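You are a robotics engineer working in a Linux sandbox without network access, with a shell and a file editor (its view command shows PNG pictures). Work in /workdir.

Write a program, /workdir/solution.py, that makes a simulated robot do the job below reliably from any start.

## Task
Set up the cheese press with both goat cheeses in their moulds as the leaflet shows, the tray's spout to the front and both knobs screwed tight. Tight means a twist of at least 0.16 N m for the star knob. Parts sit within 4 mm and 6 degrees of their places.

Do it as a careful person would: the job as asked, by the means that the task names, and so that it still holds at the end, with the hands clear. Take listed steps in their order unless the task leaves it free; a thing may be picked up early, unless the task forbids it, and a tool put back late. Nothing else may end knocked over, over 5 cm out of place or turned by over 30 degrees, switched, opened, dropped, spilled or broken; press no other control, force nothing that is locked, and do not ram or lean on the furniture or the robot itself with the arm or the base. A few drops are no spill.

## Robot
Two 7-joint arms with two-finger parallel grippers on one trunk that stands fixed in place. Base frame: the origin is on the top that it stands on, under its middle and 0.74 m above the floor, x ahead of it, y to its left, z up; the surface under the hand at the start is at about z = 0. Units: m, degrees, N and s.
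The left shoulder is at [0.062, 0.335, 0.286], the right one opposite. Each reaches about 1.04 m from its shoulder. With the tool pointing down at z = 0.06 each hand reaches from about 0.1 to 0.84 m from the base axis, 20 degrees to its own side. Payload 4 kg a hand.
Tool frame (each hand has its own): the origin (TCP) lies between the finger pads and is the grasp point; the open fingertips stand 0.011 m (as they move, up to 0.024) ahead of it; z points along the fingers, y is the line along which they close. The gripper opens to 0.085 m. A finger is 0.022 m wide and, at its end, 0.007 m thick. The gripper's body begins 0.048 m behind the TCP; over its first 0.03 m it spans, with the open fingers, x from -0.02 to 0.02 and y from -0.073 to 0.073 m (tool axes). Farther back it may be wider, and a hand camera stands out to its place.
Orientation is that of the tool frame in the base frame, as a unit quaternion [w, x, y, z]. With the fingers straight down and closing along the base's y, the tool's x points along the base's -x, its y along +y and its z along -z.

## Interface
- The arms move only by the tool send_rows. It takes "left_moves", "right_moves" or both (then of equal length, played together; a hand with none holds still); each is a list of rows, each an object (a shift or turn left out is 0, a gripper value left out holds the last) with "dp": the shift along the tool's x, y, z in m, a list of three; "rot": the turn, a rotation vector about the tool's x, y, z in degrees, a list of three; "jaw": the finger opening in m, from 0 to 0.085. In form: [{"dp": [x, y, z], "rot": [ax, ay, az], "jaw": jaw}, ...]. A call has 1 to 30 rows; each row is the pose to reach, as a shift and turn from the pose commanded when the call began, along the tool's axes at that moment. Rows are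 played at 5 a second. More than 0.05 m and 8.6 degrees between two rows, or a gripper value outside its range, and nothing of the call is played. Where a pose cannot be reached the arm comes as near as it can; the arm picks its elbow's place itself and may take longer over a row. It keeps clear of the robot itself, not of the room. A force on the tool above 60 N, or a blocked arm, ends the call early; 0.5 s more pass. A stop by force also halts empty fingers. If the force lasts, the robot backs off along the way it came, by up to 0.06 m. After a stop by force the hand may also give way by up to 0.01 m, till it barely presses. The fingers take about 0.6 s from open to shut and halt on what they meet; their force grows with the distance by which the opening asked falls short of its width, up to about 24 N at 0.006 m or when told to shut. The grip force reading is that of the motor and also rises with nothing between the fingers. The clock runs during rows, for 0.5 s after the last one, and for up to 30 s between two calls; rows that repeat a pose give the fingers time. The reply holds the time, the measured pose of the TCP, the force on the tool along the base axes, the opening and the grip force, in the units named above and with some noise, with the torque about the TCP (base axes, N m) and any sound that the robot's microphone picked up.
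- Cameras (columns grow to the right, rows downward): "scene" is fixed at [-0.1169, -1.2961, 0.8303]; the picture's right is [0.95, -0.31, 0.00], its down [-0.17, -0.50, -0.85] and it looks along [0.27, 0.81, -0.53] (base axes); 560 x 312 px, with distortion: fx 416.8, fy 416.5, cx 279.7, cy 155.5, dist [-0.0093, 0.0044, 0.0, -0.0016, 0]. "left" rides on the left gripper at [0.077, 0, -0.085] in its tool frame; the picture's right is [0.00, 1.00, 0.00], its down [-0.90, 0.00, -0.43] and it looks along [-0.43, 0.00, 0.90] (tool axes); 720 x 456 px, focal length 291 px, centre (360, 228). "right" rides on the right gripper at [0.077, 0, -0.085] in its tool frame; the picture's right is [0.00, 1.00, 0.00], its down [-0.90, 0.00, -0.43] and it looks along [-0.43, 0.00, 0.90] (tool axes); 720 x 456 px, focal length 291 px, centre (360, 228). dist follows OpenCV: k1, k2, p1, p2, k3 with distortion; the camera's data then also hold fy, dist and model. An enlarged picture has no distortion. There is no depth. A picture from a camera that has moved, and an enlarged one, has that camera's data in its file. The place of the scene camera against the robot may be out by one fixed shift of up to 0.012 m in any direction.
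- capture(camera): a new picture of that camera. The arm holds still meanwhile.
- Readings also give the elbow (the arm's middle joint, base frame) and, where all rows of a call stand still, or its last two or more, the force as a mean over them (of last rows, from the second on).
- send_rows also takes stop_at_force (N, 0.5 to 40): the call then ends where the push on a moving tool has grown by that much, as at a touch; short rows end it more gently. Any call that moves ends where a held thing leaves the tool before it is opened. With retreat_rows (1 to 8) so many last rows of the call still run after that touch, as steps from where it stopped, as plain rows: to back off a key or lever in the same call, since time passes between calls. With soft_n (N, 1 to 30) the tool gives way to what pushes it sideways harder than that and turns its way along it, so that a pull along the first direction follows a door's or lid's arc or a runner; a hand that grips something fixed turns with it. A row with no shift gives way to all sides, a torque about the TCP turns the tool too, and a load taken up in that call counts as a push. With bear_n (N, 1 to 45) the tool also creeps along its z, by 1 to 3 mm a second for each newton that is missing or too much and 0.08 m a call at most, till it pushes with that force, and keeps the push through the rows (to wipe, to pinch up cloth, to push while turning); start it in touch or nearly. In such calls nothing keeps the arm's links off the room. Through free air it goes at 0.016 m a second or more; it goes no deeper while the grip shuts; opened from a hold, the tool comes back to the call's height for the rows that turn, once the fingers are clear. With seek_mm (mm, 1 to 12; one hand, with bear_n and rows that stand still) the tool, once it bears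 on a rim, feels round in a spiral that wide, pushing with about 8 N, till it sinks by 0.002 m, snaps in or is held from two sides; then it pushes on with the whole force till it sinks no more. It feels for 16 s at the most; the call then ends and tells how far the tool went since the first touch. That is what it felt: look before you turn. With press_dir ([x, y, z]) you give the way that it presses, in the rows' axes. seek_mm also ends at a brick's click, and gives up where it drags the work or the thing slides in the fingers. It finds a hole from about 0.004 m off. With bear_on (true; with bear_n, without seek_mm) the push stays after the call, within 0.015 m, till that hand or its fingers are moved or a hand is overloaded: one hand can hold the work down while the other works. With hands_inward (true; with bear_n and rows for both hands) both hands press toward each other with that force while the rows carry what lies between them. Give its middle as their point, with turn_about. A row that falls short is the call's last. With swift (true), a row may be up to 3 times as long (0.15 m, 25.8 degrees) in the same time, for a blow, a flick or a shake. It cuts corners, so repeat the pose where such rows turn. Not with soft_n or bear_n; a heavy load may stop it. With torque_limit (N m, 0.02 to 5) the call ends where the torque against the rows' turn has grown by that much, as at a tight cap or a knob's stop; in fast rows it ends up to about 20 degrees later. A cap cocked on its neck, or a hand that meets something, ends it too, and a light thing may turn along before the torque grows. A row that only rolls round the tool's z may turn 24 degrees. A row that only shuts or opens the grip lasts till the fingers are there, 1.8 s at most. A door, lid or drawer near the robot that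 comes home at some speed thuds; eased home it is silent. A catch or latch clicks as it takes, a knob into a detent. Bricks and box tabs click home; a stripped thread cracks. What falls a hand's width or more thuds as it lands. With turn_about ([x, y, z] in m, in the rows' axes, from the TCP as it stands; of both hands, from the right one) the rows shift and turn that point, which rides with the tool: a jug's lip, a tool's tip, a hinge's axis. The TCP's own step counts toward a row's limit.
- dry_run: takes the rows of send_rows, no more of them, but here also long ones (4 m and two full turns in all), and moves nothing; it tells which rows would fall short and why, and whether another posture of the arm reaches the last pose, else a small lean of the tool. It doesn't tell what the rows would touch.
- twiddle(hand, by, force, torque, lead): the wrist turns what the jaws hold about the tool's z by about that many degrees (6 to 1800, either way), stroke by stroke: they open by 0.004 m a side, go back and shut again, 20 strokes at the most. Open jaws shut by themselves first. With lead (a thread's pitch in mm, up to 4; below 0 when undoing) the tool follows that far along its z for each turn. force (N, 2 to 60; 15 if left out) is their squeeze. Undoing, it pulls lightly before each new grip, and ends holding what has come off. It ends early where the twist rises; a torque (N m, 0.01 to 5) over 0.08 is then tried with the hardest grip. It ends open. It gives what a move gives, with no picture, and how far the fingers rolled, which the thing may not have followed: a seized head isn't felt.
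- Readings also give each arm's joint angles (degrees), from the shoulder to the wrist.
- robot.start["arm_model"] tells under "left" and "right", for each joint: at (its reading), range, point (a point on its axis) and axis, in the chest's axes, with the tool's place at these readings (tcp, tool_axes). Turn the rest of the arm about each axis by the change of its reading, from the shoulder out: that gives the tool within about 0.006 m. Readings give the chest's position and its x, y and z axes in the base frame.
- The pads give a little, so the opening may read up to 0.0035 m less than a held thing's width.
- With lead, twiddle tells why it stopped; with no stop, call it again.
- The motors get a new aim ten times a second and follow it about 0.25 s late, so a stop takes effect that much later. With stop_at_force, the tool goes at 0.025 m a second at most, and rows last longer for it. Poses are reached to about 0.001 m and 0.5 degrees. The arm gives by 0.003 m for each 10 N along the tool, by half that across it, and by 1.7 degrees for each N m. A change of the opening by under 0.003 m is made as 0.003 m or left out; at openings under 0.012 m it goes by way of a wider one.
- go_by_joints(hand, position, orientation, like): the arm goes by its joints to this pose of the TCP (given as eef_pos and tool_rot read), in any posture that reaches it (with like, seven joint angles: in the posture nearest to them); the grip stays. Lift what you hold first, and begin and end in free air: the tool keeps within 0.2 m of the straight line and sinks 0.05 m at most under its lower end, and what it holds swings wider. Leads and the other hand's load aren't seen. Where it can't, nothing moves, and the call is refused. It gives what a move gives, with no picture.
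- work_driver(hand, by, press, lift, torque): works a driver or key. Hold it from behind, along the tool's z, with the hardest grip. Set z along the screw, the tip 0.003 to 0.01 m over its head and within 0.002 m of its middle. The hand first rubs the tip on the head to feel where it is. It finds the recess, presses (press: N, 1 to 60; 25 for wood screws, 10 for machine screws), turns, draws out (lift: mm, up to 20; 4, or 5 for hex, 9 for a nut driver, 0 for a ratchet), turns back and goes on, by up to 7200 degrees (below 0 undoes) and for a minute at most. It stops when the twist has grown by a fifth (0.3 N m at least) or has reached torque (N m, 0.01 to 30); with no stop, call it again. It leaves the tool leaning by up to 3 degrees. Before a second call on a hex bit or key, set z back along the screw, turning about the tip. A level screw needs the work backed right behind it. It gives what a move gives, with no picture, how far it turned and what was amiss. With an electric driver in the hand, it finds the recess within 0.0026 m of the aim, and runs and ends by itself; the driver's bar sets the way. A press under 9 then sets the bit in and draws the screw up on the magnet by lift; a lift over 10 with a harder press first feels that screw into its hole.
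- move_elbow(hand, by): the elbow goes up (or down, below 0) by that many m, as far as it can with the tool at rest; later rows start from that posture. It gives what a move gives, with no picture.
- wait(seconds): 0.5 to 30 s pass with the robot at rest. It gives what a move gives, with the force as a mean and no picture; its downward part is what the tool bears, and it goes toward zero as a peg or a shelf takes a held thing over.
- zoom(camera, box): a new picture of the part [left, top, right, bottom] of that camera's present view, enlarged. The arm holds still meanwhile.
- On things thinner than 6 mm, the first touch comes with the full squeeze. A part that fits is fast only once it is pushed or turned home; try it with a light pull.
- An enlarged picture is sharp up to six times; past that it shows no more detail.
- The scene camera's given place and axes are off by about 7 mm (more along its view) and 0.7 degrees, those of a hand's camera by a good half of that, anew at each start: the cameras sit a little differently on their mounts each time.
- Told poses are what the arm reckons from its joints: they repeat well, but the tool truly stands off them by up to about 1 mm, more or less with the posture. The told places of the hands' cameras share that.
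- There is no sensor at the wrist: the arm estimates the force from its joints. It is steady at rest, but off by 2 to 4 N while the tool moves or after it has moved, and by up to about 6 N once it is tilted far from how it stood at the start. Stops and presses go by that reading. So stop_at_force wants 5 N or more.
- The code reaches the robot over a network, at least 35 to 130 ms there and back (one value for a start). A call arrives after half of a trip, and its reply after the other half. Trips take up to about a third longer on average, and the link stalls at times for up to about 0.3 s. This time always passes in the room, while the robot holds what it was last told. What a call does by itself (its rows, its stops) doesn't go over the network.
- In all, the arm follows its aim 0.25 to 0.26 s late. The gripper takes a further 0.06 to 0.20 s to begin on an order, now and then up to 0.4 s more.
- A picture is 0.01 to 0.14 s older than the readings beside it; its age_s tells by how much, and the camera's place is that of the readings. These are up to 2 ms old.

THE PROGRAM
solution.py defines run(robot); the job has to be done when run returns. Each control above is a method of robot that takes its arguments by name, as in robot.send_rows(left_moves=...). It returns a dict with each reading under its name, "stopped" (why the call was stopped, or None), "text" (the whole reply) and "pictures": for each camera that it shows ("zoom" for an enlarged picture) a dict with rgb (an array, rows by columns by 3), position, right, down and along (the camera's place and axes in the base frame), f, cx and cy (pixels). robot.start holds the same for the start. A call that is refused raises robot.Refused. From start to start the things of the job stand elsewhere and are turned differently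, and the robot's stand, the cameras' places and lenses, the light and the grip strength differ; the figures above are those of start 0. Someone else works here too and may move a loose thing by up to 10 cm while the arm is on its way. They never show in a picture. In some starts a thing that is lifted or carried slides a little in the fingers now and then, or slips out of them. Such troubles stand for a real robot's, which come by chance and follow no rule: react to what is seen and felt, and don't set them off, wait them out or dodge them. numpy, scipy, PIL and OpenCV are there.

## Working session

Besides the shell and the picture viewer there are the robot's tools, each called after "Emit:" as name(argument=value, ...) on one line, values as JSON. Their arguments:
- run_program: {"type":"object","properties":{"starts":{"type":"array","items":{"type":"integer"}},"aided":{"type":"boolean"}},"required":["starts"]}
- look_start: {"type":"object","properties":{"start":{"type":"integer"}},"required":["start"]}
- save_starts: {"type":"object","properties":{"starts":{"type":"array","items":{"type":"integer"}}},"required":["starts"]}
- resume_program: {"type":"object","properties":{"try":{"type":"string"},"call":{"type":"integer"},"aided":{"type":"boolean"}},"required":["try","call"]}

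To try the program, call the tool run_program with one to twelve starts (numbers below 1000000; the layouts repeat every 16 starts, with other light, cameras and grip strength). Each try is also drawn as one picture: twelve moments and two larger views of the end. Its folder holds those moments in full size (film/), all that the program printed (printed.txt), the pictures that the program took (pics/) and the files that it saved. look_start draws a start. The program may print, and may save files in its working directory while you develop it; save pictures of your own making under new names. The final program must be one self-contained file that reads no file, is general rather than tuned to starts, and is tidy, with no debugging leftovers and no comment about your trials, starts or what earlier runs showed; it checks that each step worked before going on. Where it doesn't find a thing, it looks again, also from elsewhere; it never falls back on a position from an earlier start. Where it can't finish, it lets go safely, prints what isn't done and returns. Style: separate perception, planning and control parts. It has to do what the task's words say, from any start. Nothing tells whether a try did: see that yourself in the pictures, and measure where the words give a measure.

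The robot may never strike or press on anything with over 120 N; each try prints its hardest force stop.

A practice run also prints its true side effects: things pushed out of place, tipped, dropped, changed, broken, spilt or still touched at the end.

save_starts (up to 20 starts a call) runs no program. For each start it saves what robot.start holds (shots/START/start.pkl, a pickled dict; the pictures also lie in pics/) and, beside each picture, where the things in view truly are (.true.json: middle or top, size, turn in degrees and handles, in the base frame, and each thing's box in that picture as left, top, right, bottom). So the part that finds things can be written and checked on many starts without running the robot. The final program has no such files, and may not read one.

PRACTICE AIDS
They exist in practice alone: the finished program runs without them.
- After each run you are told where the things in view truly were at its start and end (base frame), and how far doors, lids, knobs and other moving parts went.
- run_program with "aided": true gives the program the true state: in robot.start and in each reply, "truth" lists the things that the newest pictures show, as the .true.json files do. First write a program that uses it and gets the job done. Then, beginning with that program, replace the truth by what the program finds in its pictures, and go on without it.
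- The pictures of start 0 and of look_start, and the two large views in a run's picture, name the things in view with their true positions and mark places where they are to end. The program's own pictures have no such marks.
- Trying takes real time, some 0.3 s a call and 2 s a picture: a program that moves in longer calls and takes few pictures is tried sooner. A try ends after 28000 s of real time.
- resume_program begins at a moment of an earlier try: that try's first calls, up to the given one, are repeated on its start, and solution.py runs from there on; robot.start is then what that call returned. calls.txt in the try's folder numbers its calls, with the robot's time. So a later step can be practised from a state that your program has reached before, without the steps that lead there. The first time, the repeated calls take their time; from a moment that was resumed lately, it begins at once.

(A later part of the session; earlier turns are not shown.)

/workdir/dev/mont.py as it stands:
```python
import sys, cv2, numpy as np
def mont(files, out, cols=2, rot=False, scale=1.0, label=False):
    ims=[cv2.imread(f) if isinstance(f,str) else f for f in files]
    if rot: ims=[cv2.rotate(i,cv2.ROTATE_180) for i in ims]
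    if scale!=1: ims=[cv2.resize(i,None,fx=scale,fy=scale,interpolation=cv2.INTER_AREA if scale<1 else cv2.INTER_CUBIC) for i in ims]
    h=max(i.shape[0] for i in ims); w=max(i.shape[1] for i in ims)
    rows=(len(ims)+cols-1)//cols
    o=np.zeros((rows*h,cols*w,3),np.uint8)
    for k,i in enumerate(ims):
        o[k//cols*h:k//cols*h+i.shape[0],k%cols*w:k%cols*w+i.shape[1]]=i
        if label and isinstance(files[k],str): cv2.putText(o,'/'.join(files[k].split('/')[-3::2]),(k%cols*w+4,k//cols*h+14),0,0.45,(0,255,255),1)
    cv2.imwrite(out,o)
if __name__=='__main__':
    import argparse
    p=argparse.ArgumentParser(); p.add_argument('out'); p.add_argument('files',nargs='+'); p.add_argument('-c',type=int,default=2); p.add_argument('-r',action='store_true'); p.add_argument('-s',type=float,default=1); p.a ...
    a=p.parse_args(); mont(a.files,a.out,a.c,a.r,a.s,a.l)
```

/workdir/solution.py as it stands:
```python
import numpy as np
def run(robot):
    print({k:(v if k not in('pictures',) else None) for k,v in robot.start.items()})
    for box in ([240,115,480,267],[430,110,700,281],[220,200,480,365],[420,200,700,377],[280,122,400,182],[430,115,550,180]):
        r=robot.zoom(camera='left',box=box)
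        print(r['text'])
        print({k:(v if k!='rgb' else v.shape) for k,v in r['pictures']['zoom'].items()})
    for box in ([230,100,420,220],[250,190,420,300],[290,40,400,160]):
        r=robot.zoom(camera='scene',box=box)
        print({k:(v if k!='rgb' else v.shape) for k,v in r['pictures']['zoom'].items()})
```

View /workdir/dev/a.png

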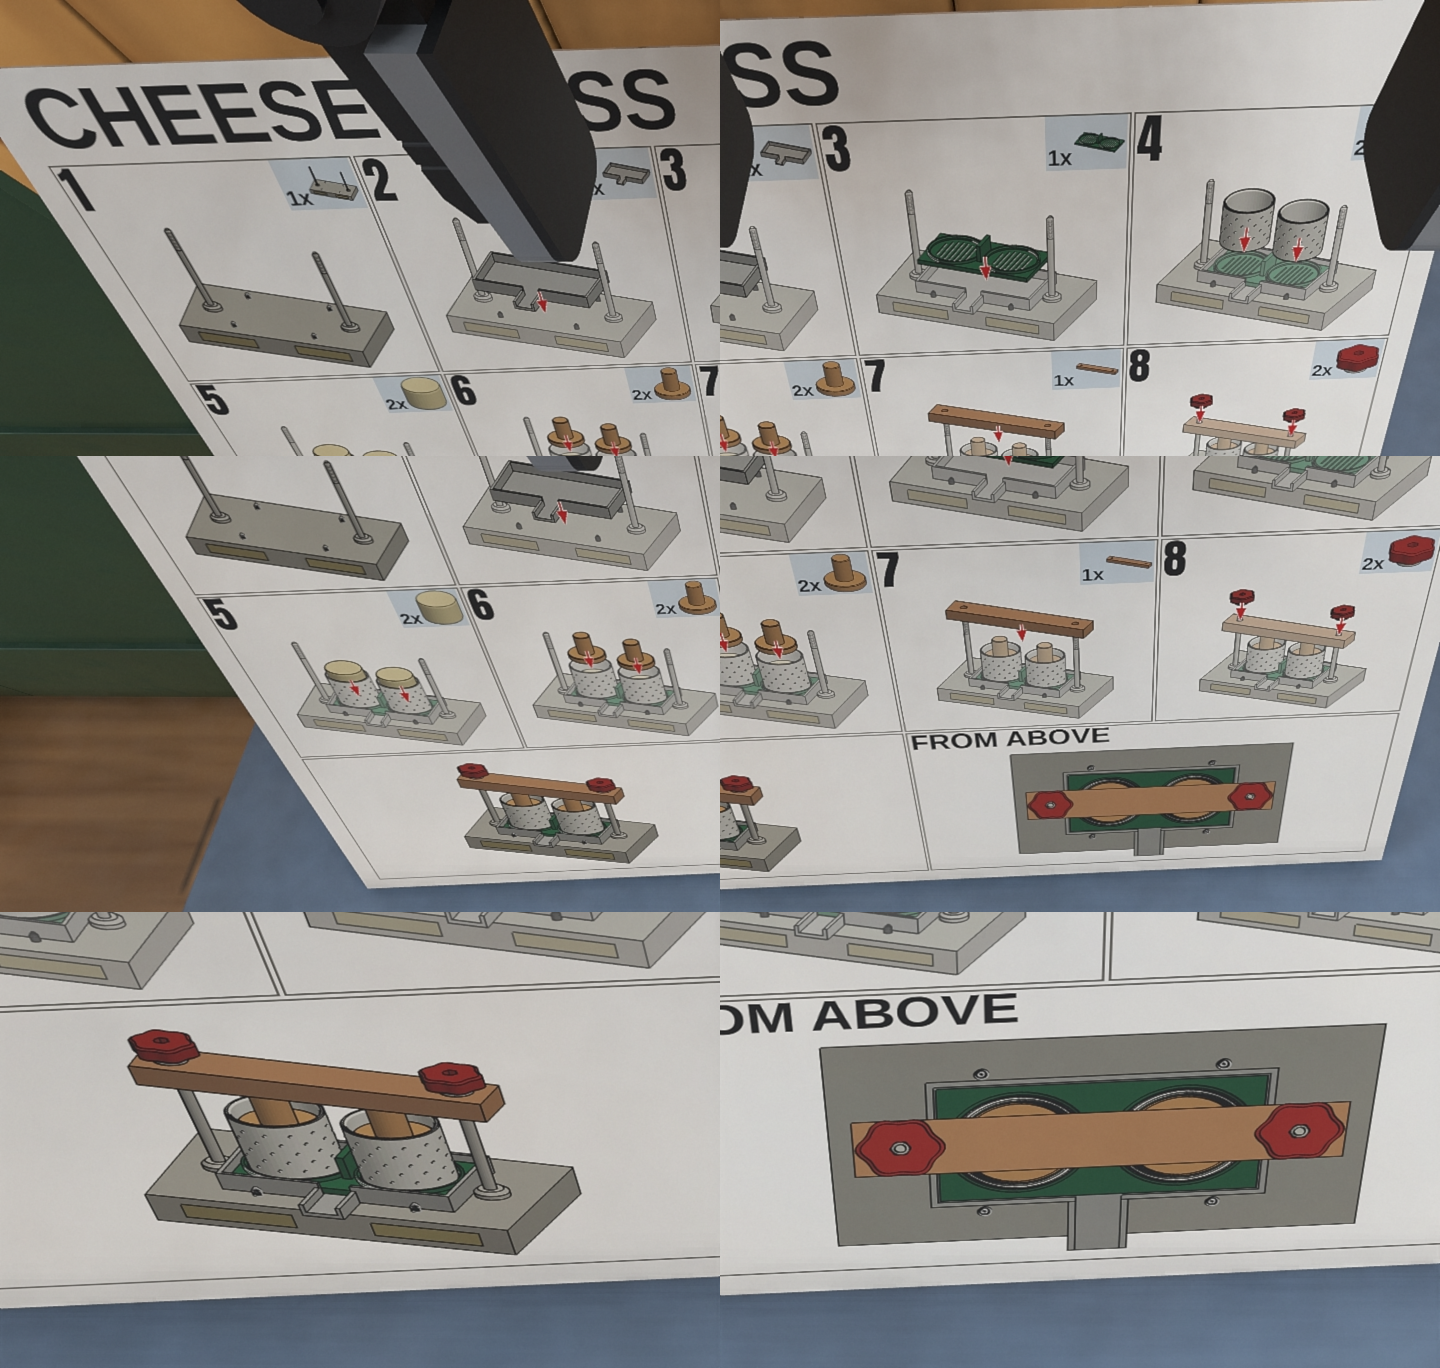

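View /workdir/dev/b.png

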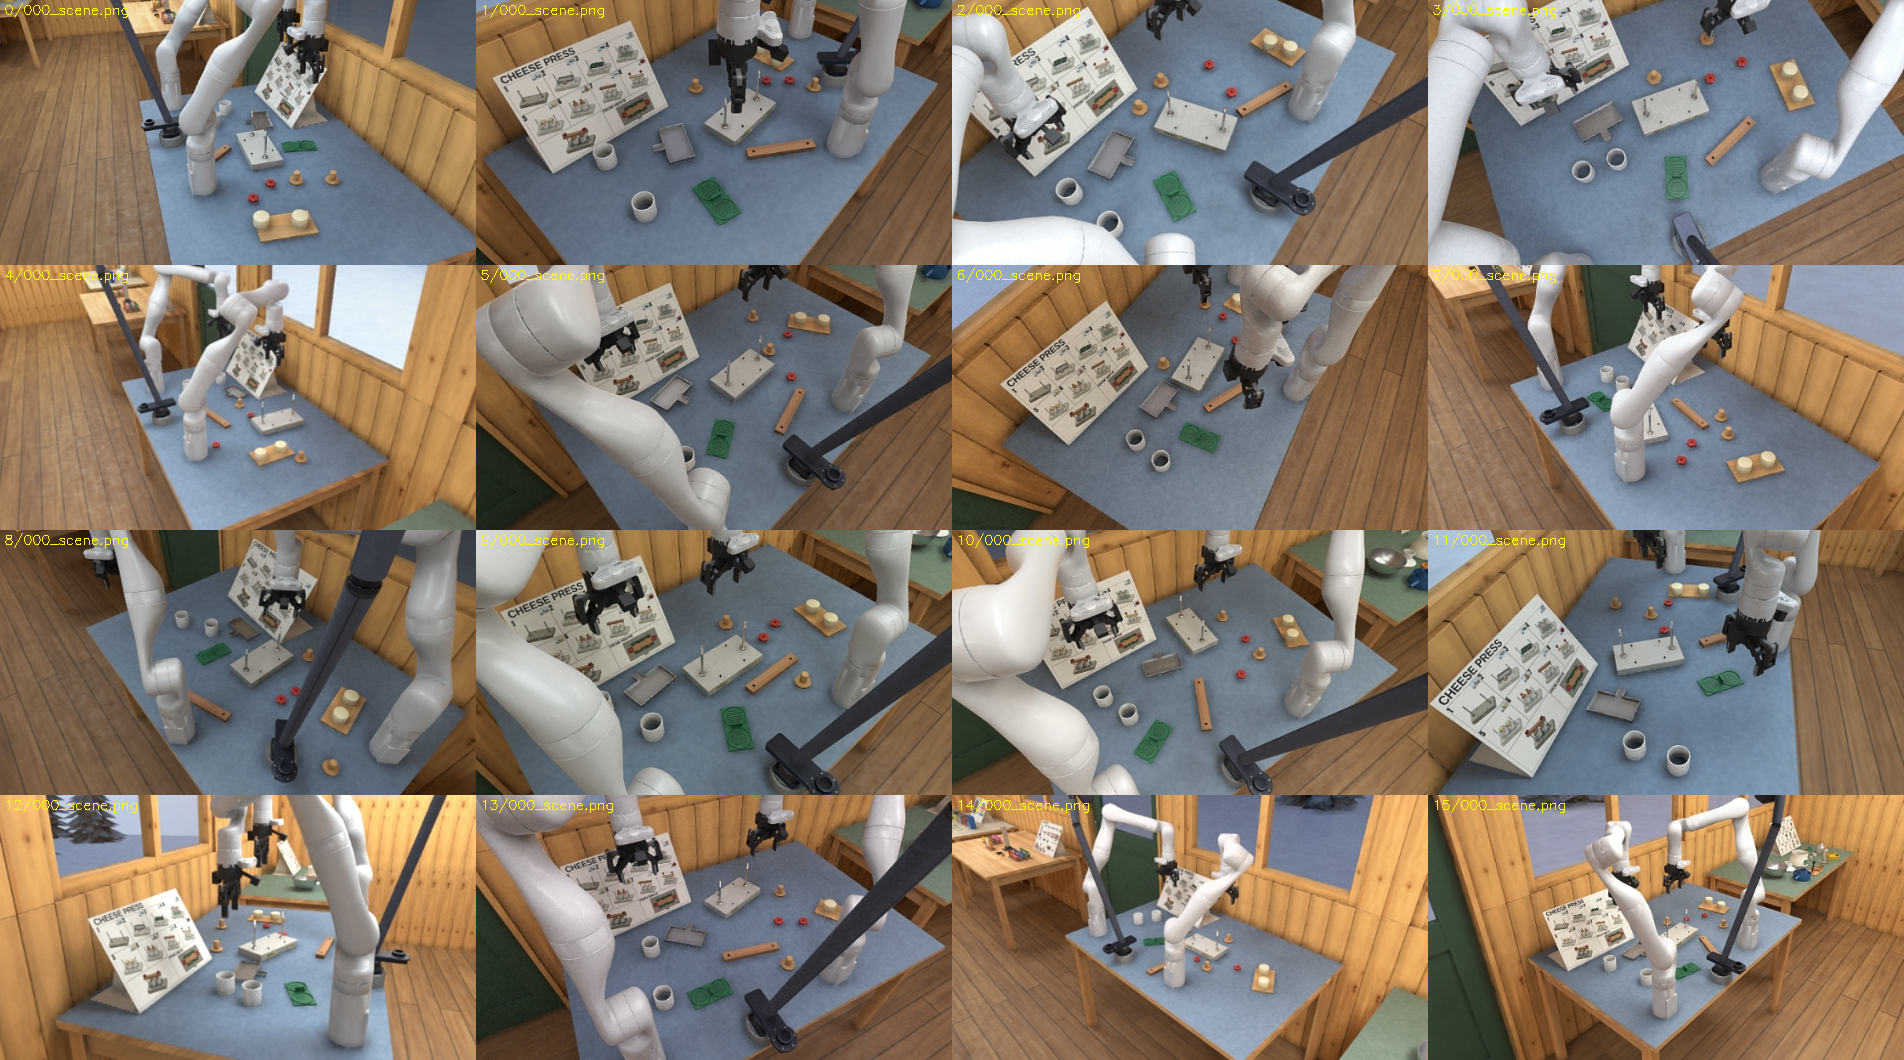

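```bash
cd /workdir; cat > dev/lay.py <<'EOF'
import json, pickle, numpy as np, cv2
ims=[]
for s in range(16):
    st=pickle.load(open(f'shots/{s}/start.pkl','rb'))
    T={}
    for c in ('scene','left','right'):
        for t in json.load(open(f'shots/{s}/pics/000_{c}.true.json'))['things']:
            T[(t['name'],tuple(t['centre']))]=t
    im=np.full((400,500,3),255,np.uint8)
    P=lambda x,y:(int(200-y*350),int(320-x*350))
    print(s, len(T), st['left_eef_pos'],st['left_tool_rot'],st['right_eef_pos'],st['right_tool_rot'],st['chest position'], st['arm_model']['left']['point'][0], st['arm_model']['right']['point'][0])
    for t in T.values():
        a=np.radians(t['yaw']);R=np.array([[np.cos(a),-np.sin(a)],[np.sin(a),np.cos(a)]])
        pts=[P(*(np.array(t['centre'][:2])+R@(np.array(t['size'][:2])/2*q))) for q in ([1,1],[1,-1],[-1,-1],[-1,1])]
        cv2.polylines(im,[np.array(pts)],True,(0,0,0))
        cv2.line(im,P(*t['centre'][:2]),P(*(np.array(t['centre'][:2])+R@[0,t['size'][1]/2])),(0,0,255))
        cv2.putText(im,t['name'].split()[-1][:4],P(*t['centre'][:2]),0,0.4,(255,0,0))
        if t['name'] in('press base','whey tray','leaflet','press beam','drain plate'): print('    ',t['name'],t['centre'],t['size'],t['yaw'])
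    for y in (.33,-.33): cv2.circle(im,P(.06,y),16,(0,128,0),2)
    cv2.circle(im,P(0,0),16,(0,128,128),2)
    for h in ('left','right'): cv2.circle(im,P(*st[h+'_eef_pos'][:2]),4,(255,0,255),-1)
    cv2.putText(im,str(s),(5,20),0,0.7,(0,0,0)); cv2.rectangle(im,(0,0),(499,399),(0,0,0))
    ims.append(im)
import sys; sys.path.insert(0,'dev')
from mont import mont
mont(ims,'dev/a.png',4)
EOF
python3 dev/lay.py
```

```text
0 13 [0.5386, 0.0722, 0.355] [0.0, -0.001, 1.0, 0.0] [0.4581, -0.2924, 0.3552] [0.0, 0.0, 1.0, 0.0] [-0.0, -0.0001, 0.2859] [0.06, 0.33, -0.1283] [0.06, -0.33, -0.1283]
     press base [0.321, -0.188, 0.076] [0.23, 0.124, 0.151] 87.0
     whey tray [0.406, 0.039, 0.009] [0.146, 0.111, 0.017] -100.0
     drain plate [0.495, -0.209, 0.014] [0.138, 0.07, 0.028] -12.0
     press beam [0.127, -0.19, 0.009] [0.21, 0.034, 0.018] -144.0
     leaflet [0.612, 0.147, 0.133] [0.42, 0.193, 0.265] -87.0
1 13 [0.4152, 0.4696, 0.3449] [0.0, 0.001, 1.0, 0.0] [0.3708, 0.0618, 0.2543] [0.0, 0.001, 1.0, 0.0] [-0.0001, -0.0001, 0.286] [0.06, 0.33, -0.1283] [0.06, -0.33, -0.1283]
     press base [0.361, 0.196, 0.076] [0.23, 0.124, 0.151] -132.0
     whey tray [0.586, 0.309, 0.009] [0.146, 0.111, 0.017] 107.0
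     drain plate [0.456, 0.509, 0.014] [0.138, 0.07, 0.028] -58.0
     press beam [0.253, 0.34, 0.009] [0.21, 0.034, 0.018] -171.0
2 13 [0.4605, 0.2882, 0.2516] [0.0, -0.001, 1.0, -0.001] [0.4373, -0.1426, 0.2831] [0.001, 0.0, 1.0, 0.001] [0.0001, -0.0001, 0.2858] [0.06, 0.33, -0.1283] [0.06, -0.33, -0.1283]
     press base [0.296, -0.069, 0.076] [0.23, 0.124, 0.151] -164.0
     whey tray [0.423, 0.158, 0.009] [0.146, 0.111, 0.017] -76.0
     drain plate [0.21, 0.15, 0.014] [0.138, 0.07, 0.028] 155.0
     press beam [0.175, -0.286, 0.009] [0.21, 0.034, 0.018] 69.0
     leaflet [0.653, 0.132, 0.133] [0.42, 0.193, 0.265] -94.0
3 14 [0.4272, 0.1704, 0.3391] [0.001, -0.001, 1.0, 0.0] [0.4537, -0.299, 0.3052] [0.0, 0.0, 1.0, 0.0] [0.0001, -0.0002, 0.2859] [0.06, 0.33, -0.1283] [0.06, -0.33, -0.1283]
     press base [0.409, -0.125, 0.076] [0.23, 0.124, 0.151] -93.0
     whey tray [0.448, 0.111, 0.009] [0.146, 0.111, 0.017] -83.0
     drain plate [0.189, -0.046, 0.014] [0.138, 0.07, 0.028] -22.0
     press beam [0.224, -0.257, 0.009] [0.21, 0.034, 0.018] 110.0
     leaflet [0.684, 0.16, 0.133] [0.42, 0.193, 0.265] -81.0
4 13 [0.4301, 0.162, 0.3146] [0.0, -0.001, 1.0, 0.0] [0.4561, -0.2954, 0.3556] [0.001, 0.0, 1.0, 0.0] [-0.0, 0.0, 0.2859] [0.06, 0.33, -0.1283] [0.06, -0.33, -0.1283]
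     press base [0.502, -0.291, 0.076] [0.23, 0.124, 0.151] 177.0
     whey tray [0.444, 0.082, 0.009] [0.146, 0.111, 0.017] -78.0
     press beam [0.245, -0.108, 0.009] [0.21, 0.034, 0.018] 103.0
     leaflet [0.632, 0.174, 0.133] [0.42, 0.193, 0.265] -90.0
5 13 [0.4728, 0.2693, 0.3222] [0.0, -0.001, 1.0, 0.001] [0.4151, -0.1974, 0.3362] [0.0, 0.0, 1.0, 0.0] [0.0001, -0.0002, 0.2859] [0.06, 0.33, -0.1283] [0.06, -0.33, -0.1283]
     press base [0.391, -0.144, 0.076] [0.23, 0.124, 0.151] 94.0
     whey tray [0.488, 0.105, 0.009] [0.146, 0.111, 0.017] -77.0
     drain plate [0.249, 0.102, 0.014] [0.138, 0.07, 0.028] 124.0
     press beam [0.163, -0.151, 0.009] [0.21, 0.034, 0.018] 107.0
     leaflet [0.684, 0.118, 0.133] [0.42, 0.193, 0.265] -92.0
6 11 [0.388, 0.4449, 0.3522] [-0.001, 0.0, 1.0, 0.0] [0.3745, 0.0368, 0.3133] [0.0, 0.001, 1.0, 0.0] [-0.0001, 0.0, 0.2858] [0.06, 0.33, -0.1283] [0.06, -0.33, -0.1283]
     press base [0.392, 0.122, 0.076] [0.23, 0.124, 0.151] -133.0
     whey tray [0.567, 0.244, 0.009] [0.146, 0.111, 0.017] -139.0
     drain plate [0.475, 0.417, 0.014] [0.138, 0.07, 0.028] -39.0
     press beam [0.322, 0.287, 0.009] [0.21, 0.034, 0.018] -161.0
7 14 [0.4533, 0.0768, 0.3327] [0.0, -0.001, 1.0, 0.0] [0.4712, -0.2709, 0.3109] [0.0, 0.0, 1.0, 0.0] [0.0, -0.0, 0.2858] [0.06, 0.33, -0.1283] [0.06, -0.33, -0.1283]
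     press base [0.235, -0.158, 0.076] [0.23, 0.124, 0.151] -110.0
     whey tray [0.405, 0.05, 0.009] [0.146, 0.111, 0.017] -89.0
     drain plate [0.174, 0.077, 0.014] [0.138, 0.07, 0.028] 96.0
     press beam [0.415, -0.223, 0.009] [0.21, 0.034, 0.018] 87.0
     leaflet [0.6, 0.183, 0.133] [0.42, 0.193, 0.265] -93.0
8 14 [0.4652, 0.6106, 0.283] [0.001, 0.0, 1.0, 0.0] [0.3747, 0.031, 0.2706] [0.0, 0.0, 1.0, 0.0] [0.0, -0.0001, 0.2857] [0.06, 0.33, -0.1283] [0.06, -0.33, -0.1283]
     press base [0.386, 0.076, 0.076] [0.23, 0.124, 0.151] -44.0
     whey tray [0.579, 0.178, 0.009] [0.146, 0.111, 0.017] -135.0
     drain plate [0.426, 0.28, 0.014] [0.138, 0.07, 0.028] -50.0
     press beam [0.167, 0.273, 0.009] [0.21, 0.034, 0.018] 63.0
     leaflet [0.736, 0.063, 0.133] [0.42, 0.193, 0.265] -141.0
9 13 [0.4262, 0.1721, 0.3367] [0.0, -0.001, 1.0, 0.0] [0.4326, -0.1561, 0.2781] [0.001, -0.001, 1.0, -0.001] [-0.0001, -0.0001, 0.2858] [0.06, 0.33, -0.1283] [0.06, -0.33, -0.1283]
     press base [0.386, -0.122, 0.076] [0.23, 0.124, 0.151] -89.0
     whey tray [0.482, 0.102, 0.009] [0.146, 0.111, 0.017] 99.0
     drain plate [0.192, -0.001, 0.014] [0.138, 0.07, 0.028] 148.0
     press beam [0.262, -0.219, 0.009] [0.21, 0.034, 0.018] 91.0
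     leaflet [0.668, 0.14, 0.133] [0.42, 0.193, 0.265] -90.0
10 13 [0.4147, 0.1991, 0.3505] [0.0, -0.001, 1.0, 0.0] [0.489, -0.2371, 0.2999] [0.0, 0.0, 1.0, -0.001] [0.0002, -0.0, 0.2857] [0.06, 0.33, -0.1283] [0.06, -0.33, -0.1283]
     press base [0.571, -0.203, 0.076] [0.23, 0.124, 0.151] 179.0
     whey tray [0.494, -0.008, 0.009] [0.146, 0.111, 0.017] 76.0
     drain plate [0.225, 0.171, 0.014] [0.138, 0.07, 0.028] 119.0
     press beam [0.251, -0.042, 0.009] [0.21, 0.034, 0.018] -26.0
     leaflet [0.697, 0.161, 0.133] [0.42, 0.193, 0.265] -86.0
11 13 [0.4203, 0.5061, 0.2631] [0.0, 0.0, 1.0, 0.001] [0.3757, 0.0082, 0.2865] [0.0, 0.0, 1.0, -0.001] [-0.0001, 0.0001, 0.2857] [0.06, 0.33, -0.1283] [0.06, -0.33, -0.1283]
     press base [0.484, 0.143, 0.076] [0.23, 0.124, 0.151] -19.0
     whey tray [0.667, 0.264, 0.009] [0.146, 0.111, 0.017] -49.0
     drain plate [0.342, 0.37, 0.014] [0.138, 0.07, 0.028] 170.0
     press beam [0.183, 0.208, 0.009] [0.21, 0.034, 0.018] -9.0
12 13 [0.4363, 0.1447, 0.2509] [0.0, -0.001, 1.0, 0.001] [0.4226, -0.1824, 0.3517] [0.001, 0.0, 1.0, 0.001] [0.0001, -0.0001, 0.2857] [0.06, 0.33, -0.1283] [0.06, -0.33, -0.1283]
     press base [0.385, -0.168, 0.076] [0.23, 0.124, 0.151] -117.0
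     whey tray [0.391, 0.068, 0.009] [0.146, 0.111, 0.017] -87.0
     drain plate [0.206, 0.154, 0.014] [0.138, 0.07, 0.028] -67.0
     press beam [0.164, -0.245, 0.009] [0.21, 0.034, 0.018] -96.0
     leaflet [0.69, 0.186, 0.133] [0.42, 0.193, 0.265] -97.0
13 13 [0.4229, 0.1808, 0.3499] [0.001, -0.001, 1.0, 0.0] [0.4646, -0.2825, 0.2761] [0.0, 0.0, 1.0, 0.0] [0.0, -0.0003, 0.2857] [0.06, 0.33, -0.1283] [0.06, -0.33, -0.1283]
     press base [0.555, -0.217, 0.076] [0.23, 0.124, 0.151] -71.0
     whey tray [0.453, 0.047, 0.009] [0.146, 0.111, 0.017] 50.0
     drain plate [0.18, 0.082, 0.014] [0.138, 0.07, 0.028] -91.0
     press beam [0.262, -0.125, 0.009] [0.21, 0.034, 0.018] 78.0
     leaflet [0.688, 0.174, 0.133] [0.42, 0.193, 0.265] -82.0
14 13 [0.4433, 0.1231, 0.2699] [0.0, -0.001, 1.0, 0.0] [0.4566, -0.2941, 0.2912] [0.0, -0.001, 1.0, 0.0] [-0.0001, -0.0, 0.2858] [0.06, 0.33, -0.1283] [0.06, -0.33, -0.1283]
     press base [0.373, -0.236, 0.076] [0.23, 0.124, 0.151] -88.0
     whey tray [0.416, 0.025, 0.009] [0.146, 0.111, 0.017] -102.0
     drain plate [0.229, 0.014, 0.014] [0.138, 0.07, 0.028] -34.0
     press beam [0.106, -0.206, 0.009] [0.21, 0.034, 0.018] -5.0
     leaflet [0.628, 0.155, 0.133] [0.42, 0.193, 0.265] -94.0
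15 13 [0.4149, 0.1977, 0.3458] [-0.001, -0.002, 1.0, 0.0] [0.4281, -0.1677, 0.2715] [0.0, 0.0, 1.0, 0.0] [0.0002, 0.0001, 0.2856] [0.06, 0.33, -0.1283] [0.06, -0.33, -0.1283]
     press base [0.38, -0.135, 0.076] [0.23, 0.124, 0.151] -87.0
     whey tray [0.434, 0.105, 0.009] [0.146, 0.111, 0.017] -82.0
     drain plate [0.159, 0.068, 0.014] [0.138, 0.07, 0.028] 78.0
     press beam [0.185, -0.169, 0.009] [0.21, 0.034, 0.018] -30.0
     leaflet [0.665, 0.22, 0.133] [0.42, 0.193, 0.265] -93.0
```

View /workdir/dev/a.png

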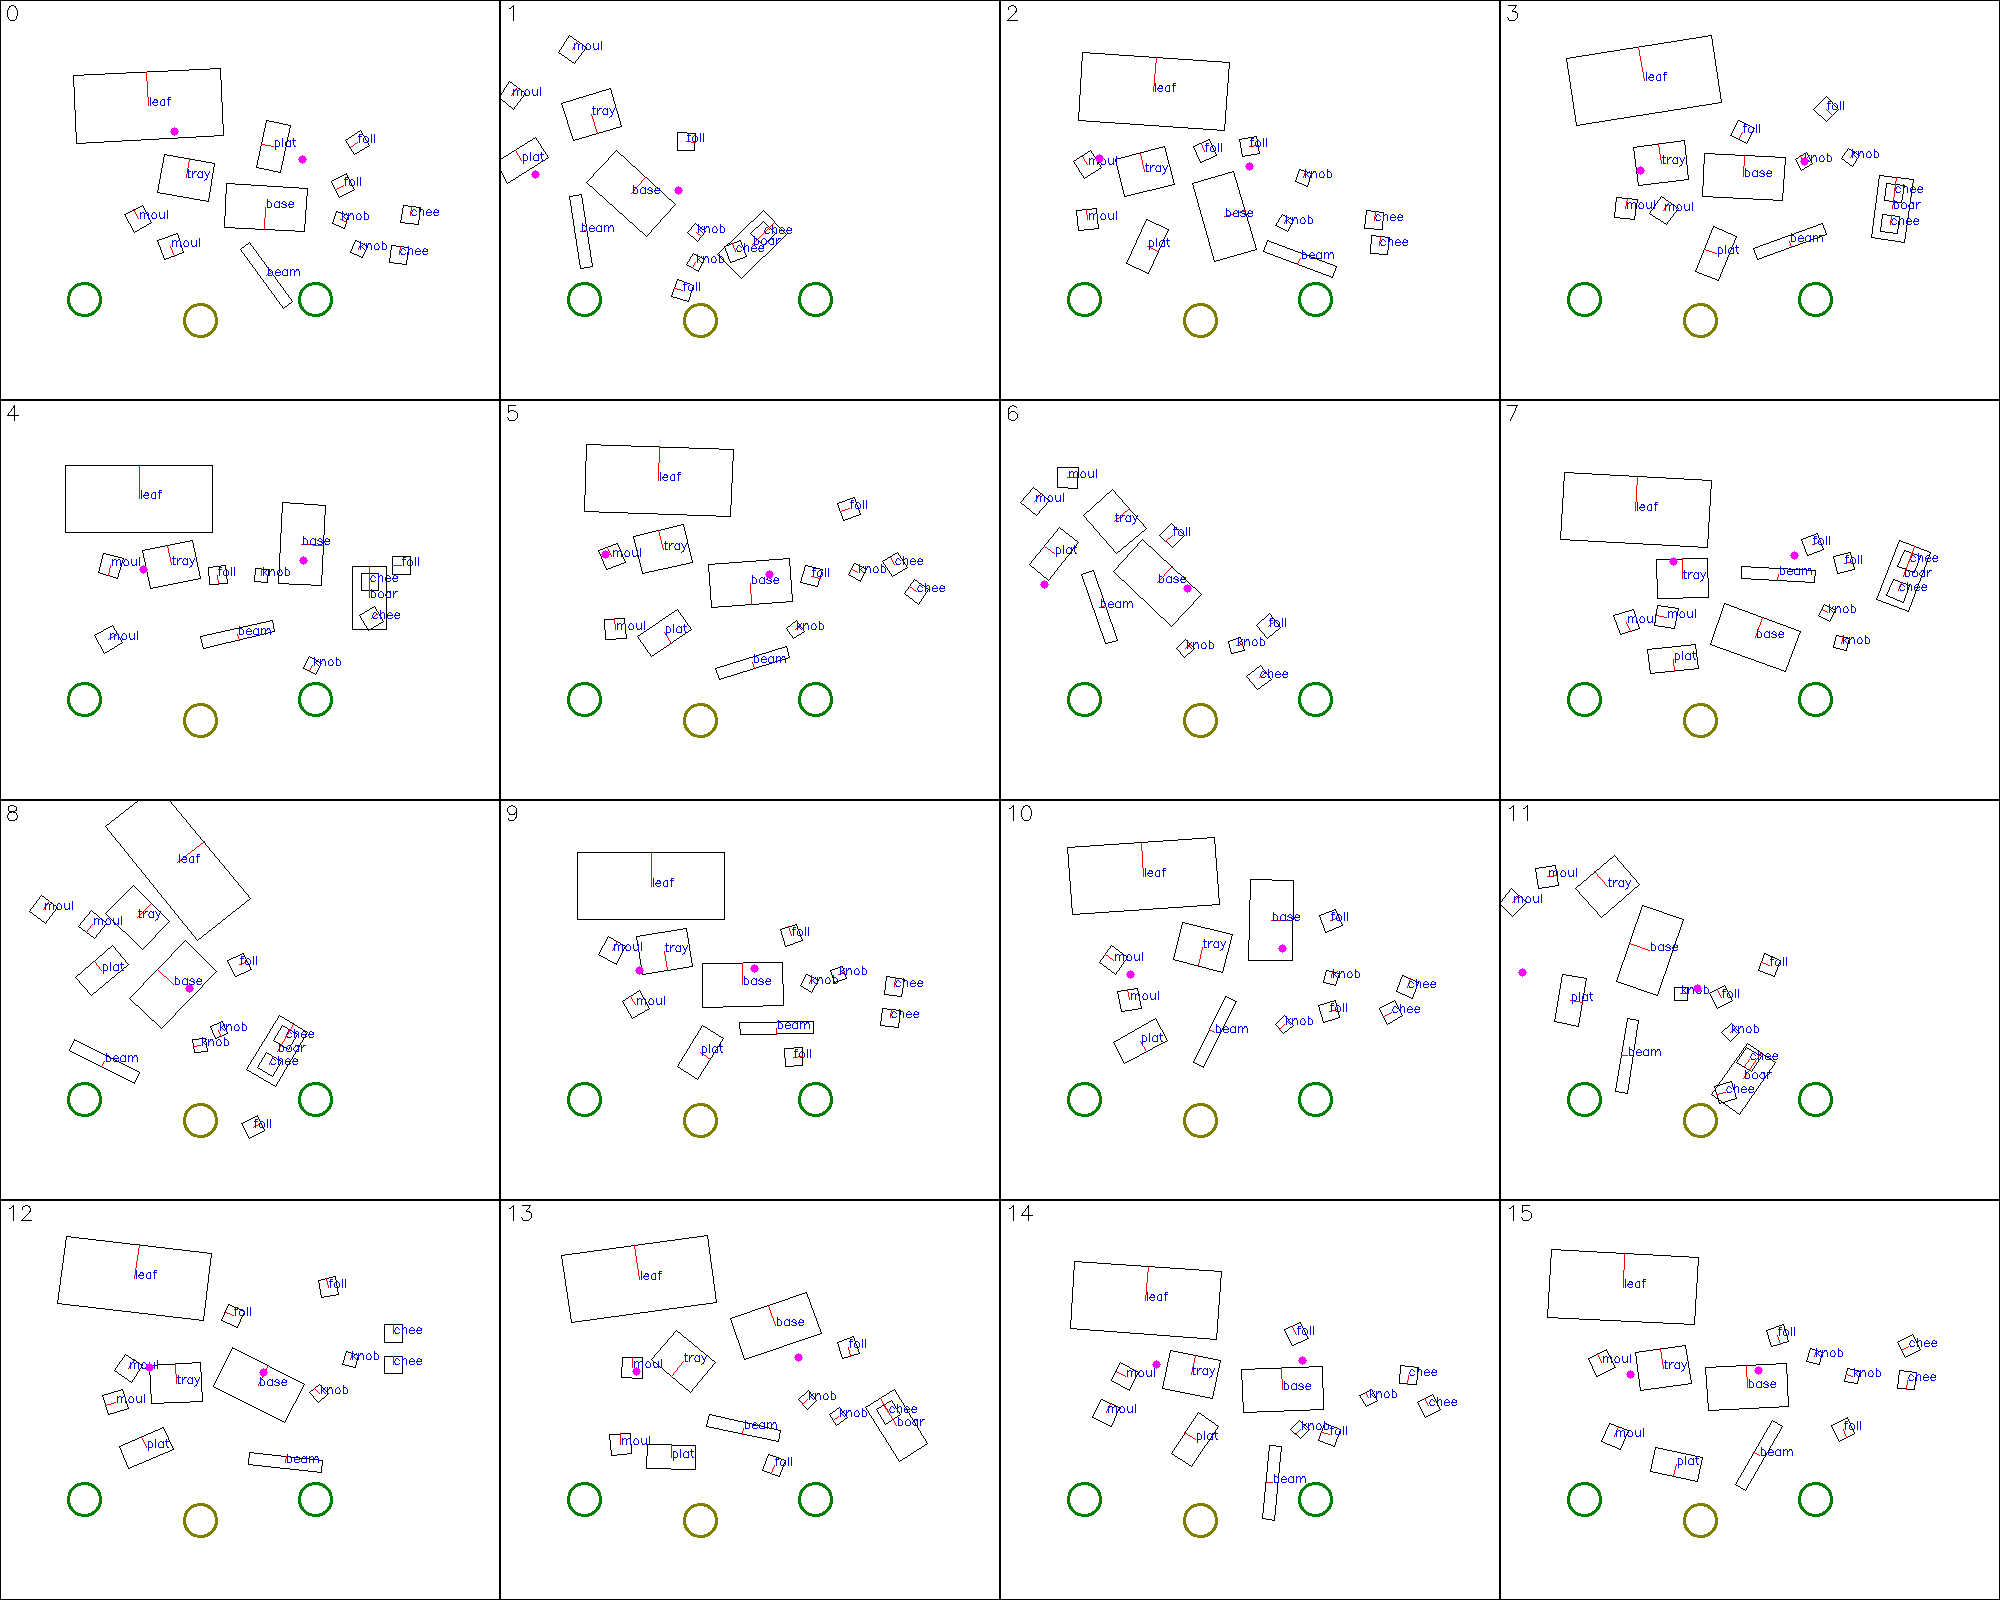

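```bash
cd /workdir; cat > dev/mini.py <<'EOF'
import numpy as np, time, os, pickle
from scipy.spatial.transform import Rotation as Rot
R0=np.diag([-1.,1,-1])
def Rz(a): return Rot.from_euler('z',a,degrees=True).as_matrix()
def down(yaw,tilt=0): return Rz(yaw)@R0@Rot.from_euler('y',tilt,degrees=True).as_matrix()
def q2R(q): return Rot.from_quat([q[1],q[2],q[3],q[0]]).as_matrix()
class H:
    def __init__(s,robot,name):
        s.robot=robot; s.n=name; s.r=robot.start; s.sync()
    def sync(s):
        s.p=np.array(s.r[s.n+'_eef_pos']); s.R=q2R(s.r[s.n+'_tool_rot'])
    def move(s,p=None,R=None,jaw=None,step=0.045,hold=0,**kw):
        p=s.p if p is None else np.array(p,float); R=s.R if R is None else R
        rv=Rot.from_matrix(s.R.T@R).as_rotvec(degrees=True)
        n=max(1,int(np.ceil(max(np.linalg.norm(p-s.p)/step,np.linalg.norm(rv)/8))))
        if n+hold>30:
            s.move((s.p+p)/2,s.R@Rot.from_rotvec(rv/2,degrees=True).as_matrix(),jaw,step,**kw); return s.move(p,R,jaw,step,hold,**kw)
        dp=s.R.T@(p-s.p)
        rows=[{'dp':list(dp*min(k,n)/n),'rot':list(rv*min(k,n)/n)} for k in range(1,n+1+hold)]
        if jaw is not None:
            for r in rows: r['jaw']=jaw
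        t=time.time()
        s.r=s.robot.send_rows(**{s.n+'_moves':rows},**kw)
        s.p=p; s.R=R
        e=np.array(s.r[s.n+'_eef_pos'])-p
        print(s.n,'mv',p.round(4),'err',(e*1000).round(1),'rot',Rot.from_matrix(R.T@q2R(s.r[s.n+'_tool_rot'])).as_rotvec(degrees=True).round(2),'F',s.r[s.n+'_ft_force'],'w',s.r[s.n+'_gripper_width'],s.r[s.n+'_grasp_force'],'j',s.r[s.n+'_joint angles'],s.r['stopped'],list(s.r.get('pictures') or []),'t',s.r['clock'],round(time.time()-t,2))
        if s.r['stopped']: print(s.r['text']); s.sync()
        return s.r
    def view(s,target,yaw,dist,elev=90):
        """camera looks at the target from the given elevation"""
        R=down(yaw,25.6-(90-elev))
        along=R@np.array([-0.432,0,0.902])
        s.move(np.array(target)-along*dist-R@np.array([0.077,0,-0.085]),R,hold=1)
    def cap(s): return s.robot.capture(camera=s.n)
    def zoom(s,k,u=360,v=228): return s.robot.zoom(camera=s.n,box=[u-360/k,v-228/k,u+360/k,v+228/k])
def T(robot,name): return [t for t in robot.start['truth'] if t['name']==name]
EOF
cat dev/mini.py > solution.py; cat >> solution.py <<'EOF'
def run(robot):
    print(os.getcwd(), os.listdir('.'))
    h=H(robot,'right')
    print(down(0,25.6)@np.array([-0.432,0,0.902]))
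    r=h.move(h.p+[0,0,0.02]); print(r['text'])
    r=h.cap(); print(r.keys(), r['text'])
    b=np.array(T(robot,'press base')[0]['centre'])
    h.view([b[0],b[1],0.03],0,0.36); h.cap(); h.zoom(3)
    h.move([b[0]+0.0,b[1],0.25],down(0)); h.cap()
    h.move([b[0]+0.0,b[1],0.25],down(-90)); h.cap()
    h.move([b[0]+0.0,b[1],0.25],down(-180)); h.cap()
    h.move([b[0]+0.1,b[1],0.25],down(-180)); h.cap()
    print(robot.dry_run(right_moves=[{'rot':[0,0,170]}])['text'])
    print(robot.dry_run(right_moves=[{'rot':[0,0,-170]},{'rot':[0,0,-270]}]))
    print(robot.dry_run(right_moves=[{'dp':[0.4,0,0]}]))
EOF
```

```text
(no output)
```

Emit:
run_program(starts=[0], aided=true)

```text
start 0: the program ran to its end; ended at 13 s after 16 calls; force stops 0; side effects: none; picture: runs/003_start0/film.png
truly, at the start (base frame, m): press base middle [0.321, -0.188, 0.076], turned 87.0 degrees; whey tray middle [0.406, 0.039, 0.009], turned -100.0 degrees; drain plate middle [0.495, -0.209, 0.014], turned -12.0 degrees; cheese mould middle [0.209, 0.083, 0.028], turned 110.0 degrees; fresh goat cheese middle [0.186, -0.569, 0.027], turned -97.0 degrees; wooden follower middle [0.384, -0.409, 0.022], turned 27.0 degrees; cheese mould middle [0.289, 0.177, 0.028], turned -61.0 degrees; fresh goat cheese middle [0.3, -0.602, 0.027], turned -97.0 degrees; wooden follower middle [0.506, -0.45, 0.022], turned 32.0 degrees; press beam middle [0.127, -0.19, 0.009], turned -144.0 degrees; star knob middle [0.286, -0.401, 0.009], turned 161.0 degrees; star knob middle [0.202, -0.454, 0.009], turned -115.0 degrees; leaflet middle [0.612, 0.147, 0.133], turned -87.0 degrees
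truly, at the end (base frame, m): press base middle [0.321, -0.188, 0.076], turned 87.0 degrees; whey tray middle [0.406, 0.039, 0.009], turned -100.0 degrees; drain plate middle [0.495, -0.209, 0.014], turned -12.0 degrees; cheese mould middle [0.209, 0.083, 0.028], turned 110.0 degrees; fresh goat cheese middle [0.186, -0.569, 0.027], turned -97.0 degrees; wooden follower middle [0.384, -0.409, 0.022], turned 27.0 degrees; cheese mould middle [0.289, 0.177, 0.028], turned -61.0 degrees; fresh goat cheese middle [0.3, -0.602, 0.027], turned -97.0 degrees; wooden follower middle [0.506, -0.45, 0.022], turned 32.0 degrees; press beam middle [0.127, -0.19, 0.009], turned -144.0 degrees; star knob middle [0.286, -0.401, 0.009], turned 161.0 degrees; star knob middle [0.202, -0.454, 0.009], turned -115.0 degrees; leaflet middle [0.612, 0.147, 0.133], turned -87.0 degrees
42, 0.193, 0.265], 'yaw': -87.0, 'tilt': 0, 'foot_top_z': [0.0, 0.265]}], 'pictures': {}}
{'stopped': None, 'text': 'right hand would fall short: row 1 (row 1: joint 4 at its end (1 is at the shoulder); short by 0.092 m and 0.0 degrees; no clear posture reaches the last pose from here; it does with the tool turned by [0.0, -30.0, 0.0] degrees about the base axes)', 'right hand would fall short': 'row 1 (row 1: joint 4 at its end (1 is at the shoulder); short by 0.092 m and 0.0 degrees; no clear posture reaches the last pose from here; it does with the tool turned by [0.0, -30.0, 0.0] degrees about the base axes)', 'truth': [{'name': 'press base', 'centre': [0.321, -0.188, 0.076], 'size': [0.23, 0.124, 0.151], 'yaw': 87.0, 'tilt': 0, 'foot_top_z': [0.0, 0.151]}, {'name': 'whey tray', 'centre': [0.406, 0.039, 0.009], 'size': [0.146, 0.111, 0.017], 'yaw': -100.0, 'tilt': 0, 'foot_top_z': [0.0, 0.017]}, {'name':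 'drain plate', 'centre': [0.495, -0.209, 0.014], 'size': [0.138, 0.07, 0.028], 'yaw': -12.0, 'tilt': 0, 'foot_top_z': [0.0, 0.028]}, {'name': 'cheese mould', 'centre': [0.209, 0.083, 0.028], 'size': [0.058, 0.058, 0.056], 'yaw': 110.0, 'tilt': 0, 'foot_top_z': [0.0, 0.056]}, {'name': 'fresh goat cheese', 'centre': [0.186, -0.569, 0.027], 'size': [0.05, 0.05, 0.034], 'yaw': -97.0, 'tilt': 0, 'foot_top_z': [0.01, 0.044]}, {'name': 'wooden follower', 'centre': [0.384, -0.409, 0.022], 'size': [0.05, 0.05, 0.044], 'yaw': 27.0, 'tilt': 0, 'foot_top_z': [0.0, 0.044]}, {'name': 'cheese mould', 'centre': [0.289, 0.177, 0.028], 'size': [0.058, 0.058, 0.056], 'yaw': -61.0, 'tilt': 0, 'foot_top_z': [0.0, 0.056]}, {'name': 'fresh goat cheese', 'centre': [0.3, -0.602, 0.027], 'size': [0.05, 0.05, 0.034], 'yaw': -97.0, 'tilt': 0, 'foot_top_z': [0.01, 0.044]}, {'name': 'wooden follower', 'centre': [0.506, -0.45, 0.022], 'size': [0.05, 0.05, 0.044], 'yaw': 32.0, 'tilt': 0, 'foot_top_z': [0.0, 0.044]}, {'name': 'press beam', 'centre': [0.127, -0.19, 0.009], 'size': [0.21, 0.034, 0.018], 'yaw': -144.0, 'tilt': 0, 'foot_top_z': [0.0, 0.018]}, {'name': 'star knob', 'centre': [0.286, -0.401, 0.009], 'size': [0.037, 0.037, 0.018], 'yaw': 161.0, 'tilt': 0, 'foot_top_z': [0.0, 0.018]}, {'name': 'star knob', 'centre': [0.202, -0.454, 0.009], 'size': [0.037, 0.037, 0.018], 'yaw': -115.0, 'tilt': 0, 'foot_top_z': [0.0, 0.018]}, {'name': 'leaflet', 'centre': [0.612, 0.147, 0.133], 'size': [0.42, 0.193, 0.265], 'yaw': -87.0, 'tilt': 0, 'foot_top_z': [0.0, 0.265]}], 'pictures': {}}
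```

```bash
cd /workdir; cut -c1-700 runs/003_start0/printed.txt; ls runs/003_start0/pics; python3 dev/mont.py dev/a.png runs/003_start0/pics/0{0[1-9],1}*.png
```

```text
/workdir/runs/003_start0 ['.link', 'solution.py', 'printed.txt', 'pics']
[-1.49694012e-04  0.00000000e+00 -1.00011398e+00]
right mv [ 0.4581 -0.2924  0.3752] err [ 0.  -0.6  0.2] rot [0. 0. 0.] F [0.7, 0.5, 0.0] w 0.0852 0.2 j [-42.0, 28.8, -79.3, 79.1, 28.4, 94.4, 146.7] None [] t 1.3 2.27
clock: 1.3
left_eef_pos: [0.5386, 0.0722, 0.355]
left_tool_rot: [0.0, -0.001, 1.0, 0.0]
left_ft_force: [0.7, 0.1, -0.3]
left_ft_torque: [0.03, 0.05, 0.01]
left_gripper_width: 0.0852
left_grasp_force: 0.0
left_joint angles: [19.3, 34.6, -20.1, 51.4, 11.3, 95.5, 145.0]
left_elbow: [0.286, 0.2572, 0.6328]
right_eef_pos: [0.4581, -0.293, 0.3754]
right_tool_rot: [0.0, 0.0, 1.0, 0.0]
right_ft_force: [0.7, 0.5, 0.0]
right_ft_torque: [-0.03, 0.05, -0.17]
right_gripper_width: 0.0852
right_grasp_force: 0.2
right_joint angles: [-42.0, 28.8, -79.3, 79.1, 28.4, 94.4, 146.7]
right_elbow: [0.1991, -0.4699, 0.658]
right joints allow a turn about the tool's z of: [350.0, -50.0]
chest position: [-0.0, -0.0001, 0.2859]
chest axes: [[1.0, 0.0, 0.0], [0.0, 1.0, 0.0], [0.0, 0.0, 1.0]]
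dict_keys(['stopped', 'text', 'taken', 'truth', 'pictures']) taken
right mv [ 0.3538 -0.188   0.2801] err [-0.6 -0.5 -0.1] rot [0.09 0.05 0.14] F [0.6, 0.0, -0.1] w 0.0852 0.0 j [-21.5, 39.6, -70.6, 88.1, 17.7, 95.5, 128.7] None [] t 3.1 3.23
right mv [ 0.321 -0.188  0.25 ] err [ 0.6 -0.3 -0.2] rot [ 0.34 -0.11  0.  ] F [0.3, 0.4, 0.9] w 0.0852 0.1 j [-39.2, 19.0, -84.1, 113.6, 21.1, 66.0, 126.6] None [] t 4.8 2.55
right mv [ 0.321 -0.188  0.25 ] err [-0.1 -0.4 -0.6] rot [ 0.08  0.08 -0.16] F [1.3, -1.1, 1.5] w 0.0852 0.0 j [-26.4, 7.5, -59.6, 113.9, 7.2, 62.4, 53.7] None [] t 7.9 5.34
right mv [ 0.321 -0.188  0.25 ] err [ 0.1 -0.6 -0.4] rot [ 0.34 -0.11  0.  ] F [1.4, -0.8, -1.3] w 0.0852 0.1 j [-14.6, 5.2, -45.3, 114.2, 3.8, 62.1, -32.5] None [] t 11.0 5.11
right mv [ 0.421 -0.188  0.25 ] err [ 0.6 -0.9 -0.7] rot [ 0.34 -0.23 -0.11] F [-1.0, -0.4, 0.4] w 0.0852 0.2 j [-12.0, 19.7, -43.7, 99.9, 14.3, 66.3, -35.8] None [] t 12.5 2.46
every row is in reach
{'stopped': None, 'text': 'every row is in reach', 'every row is in reach': '', 'truth': [{'name': 'press base', 'centre': [0.321, -0.188, 0.076], 'size': [0.23, 0.124, 0.151], 'yaw': 87.0, 'tilt': 0, 'foot_top_z': [0.0, 0.151]}, {'name': 'whey tray', 'centre': [0.406, 0.039, 0.009], 'size': [0.146, 0.111, 0.017], 'yaw': -100.0, 'tilt': 0, 'foot_top_z': [0.0, 0.017]}, {'name': 'drain plate', 'centre': [0.495, -0.209, 0.014], 'size': [0.138, 0.07, 0.028], 'yaw': -12.0, 'tilt': 0, 'foot_top_z': [0.0, 0.028]}, {'name': 'cheese mould', 'centre': [0.209, 0.083, 0.028], 'size': [0.058, 0.058, 0.056], 'yaw': 110.0, 'tilt': 0, 'foot_top_z': [0.0, 0.056]}, {'name': 'fresh goat cheese', 'centre': [0.1
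{'stopped': None, 'text': 'right hand would fall short: row 1 (row 1: joint 4 at its end (1 is at the shoulder); short by 0.092 m and 0.0 degrees; no clear posture reaches the last pose from here; it does with the tool turned by [0.0, -30.0, 0.0] degrees about the base axes)', 'right hand would fall short': 'row 1 (row 1: joint 4 at its end (1 is at the shoulder); short by 0.092 m and 0.0 degrees; no clear posture reaches the last pose from here; it does with the tool turned by [0.0, -30.0, 0.0] degrees about the base axes)', 'truth': [{'name': 'press base', 'centre': [0.321, -0.188, 0.076], 'size': [0.23, 0.124, 0.151], 'yaw': 87.0, 'tilt': 0, 'foot_top_z': [0.0, 0.151]}, {'name': 'whey tra
000_left.json
000_left.png
000_right.json
000_right.png
000_scene.json
000_scene.png
002_right.json
002_right.png
004_right.json
004_right.png
005_zoom.json
005_zoom.png
007_right.json
007_right.png
010_right.json
010_right.png
012_right.json
012_right.png
014_right.json
014_right.png
```

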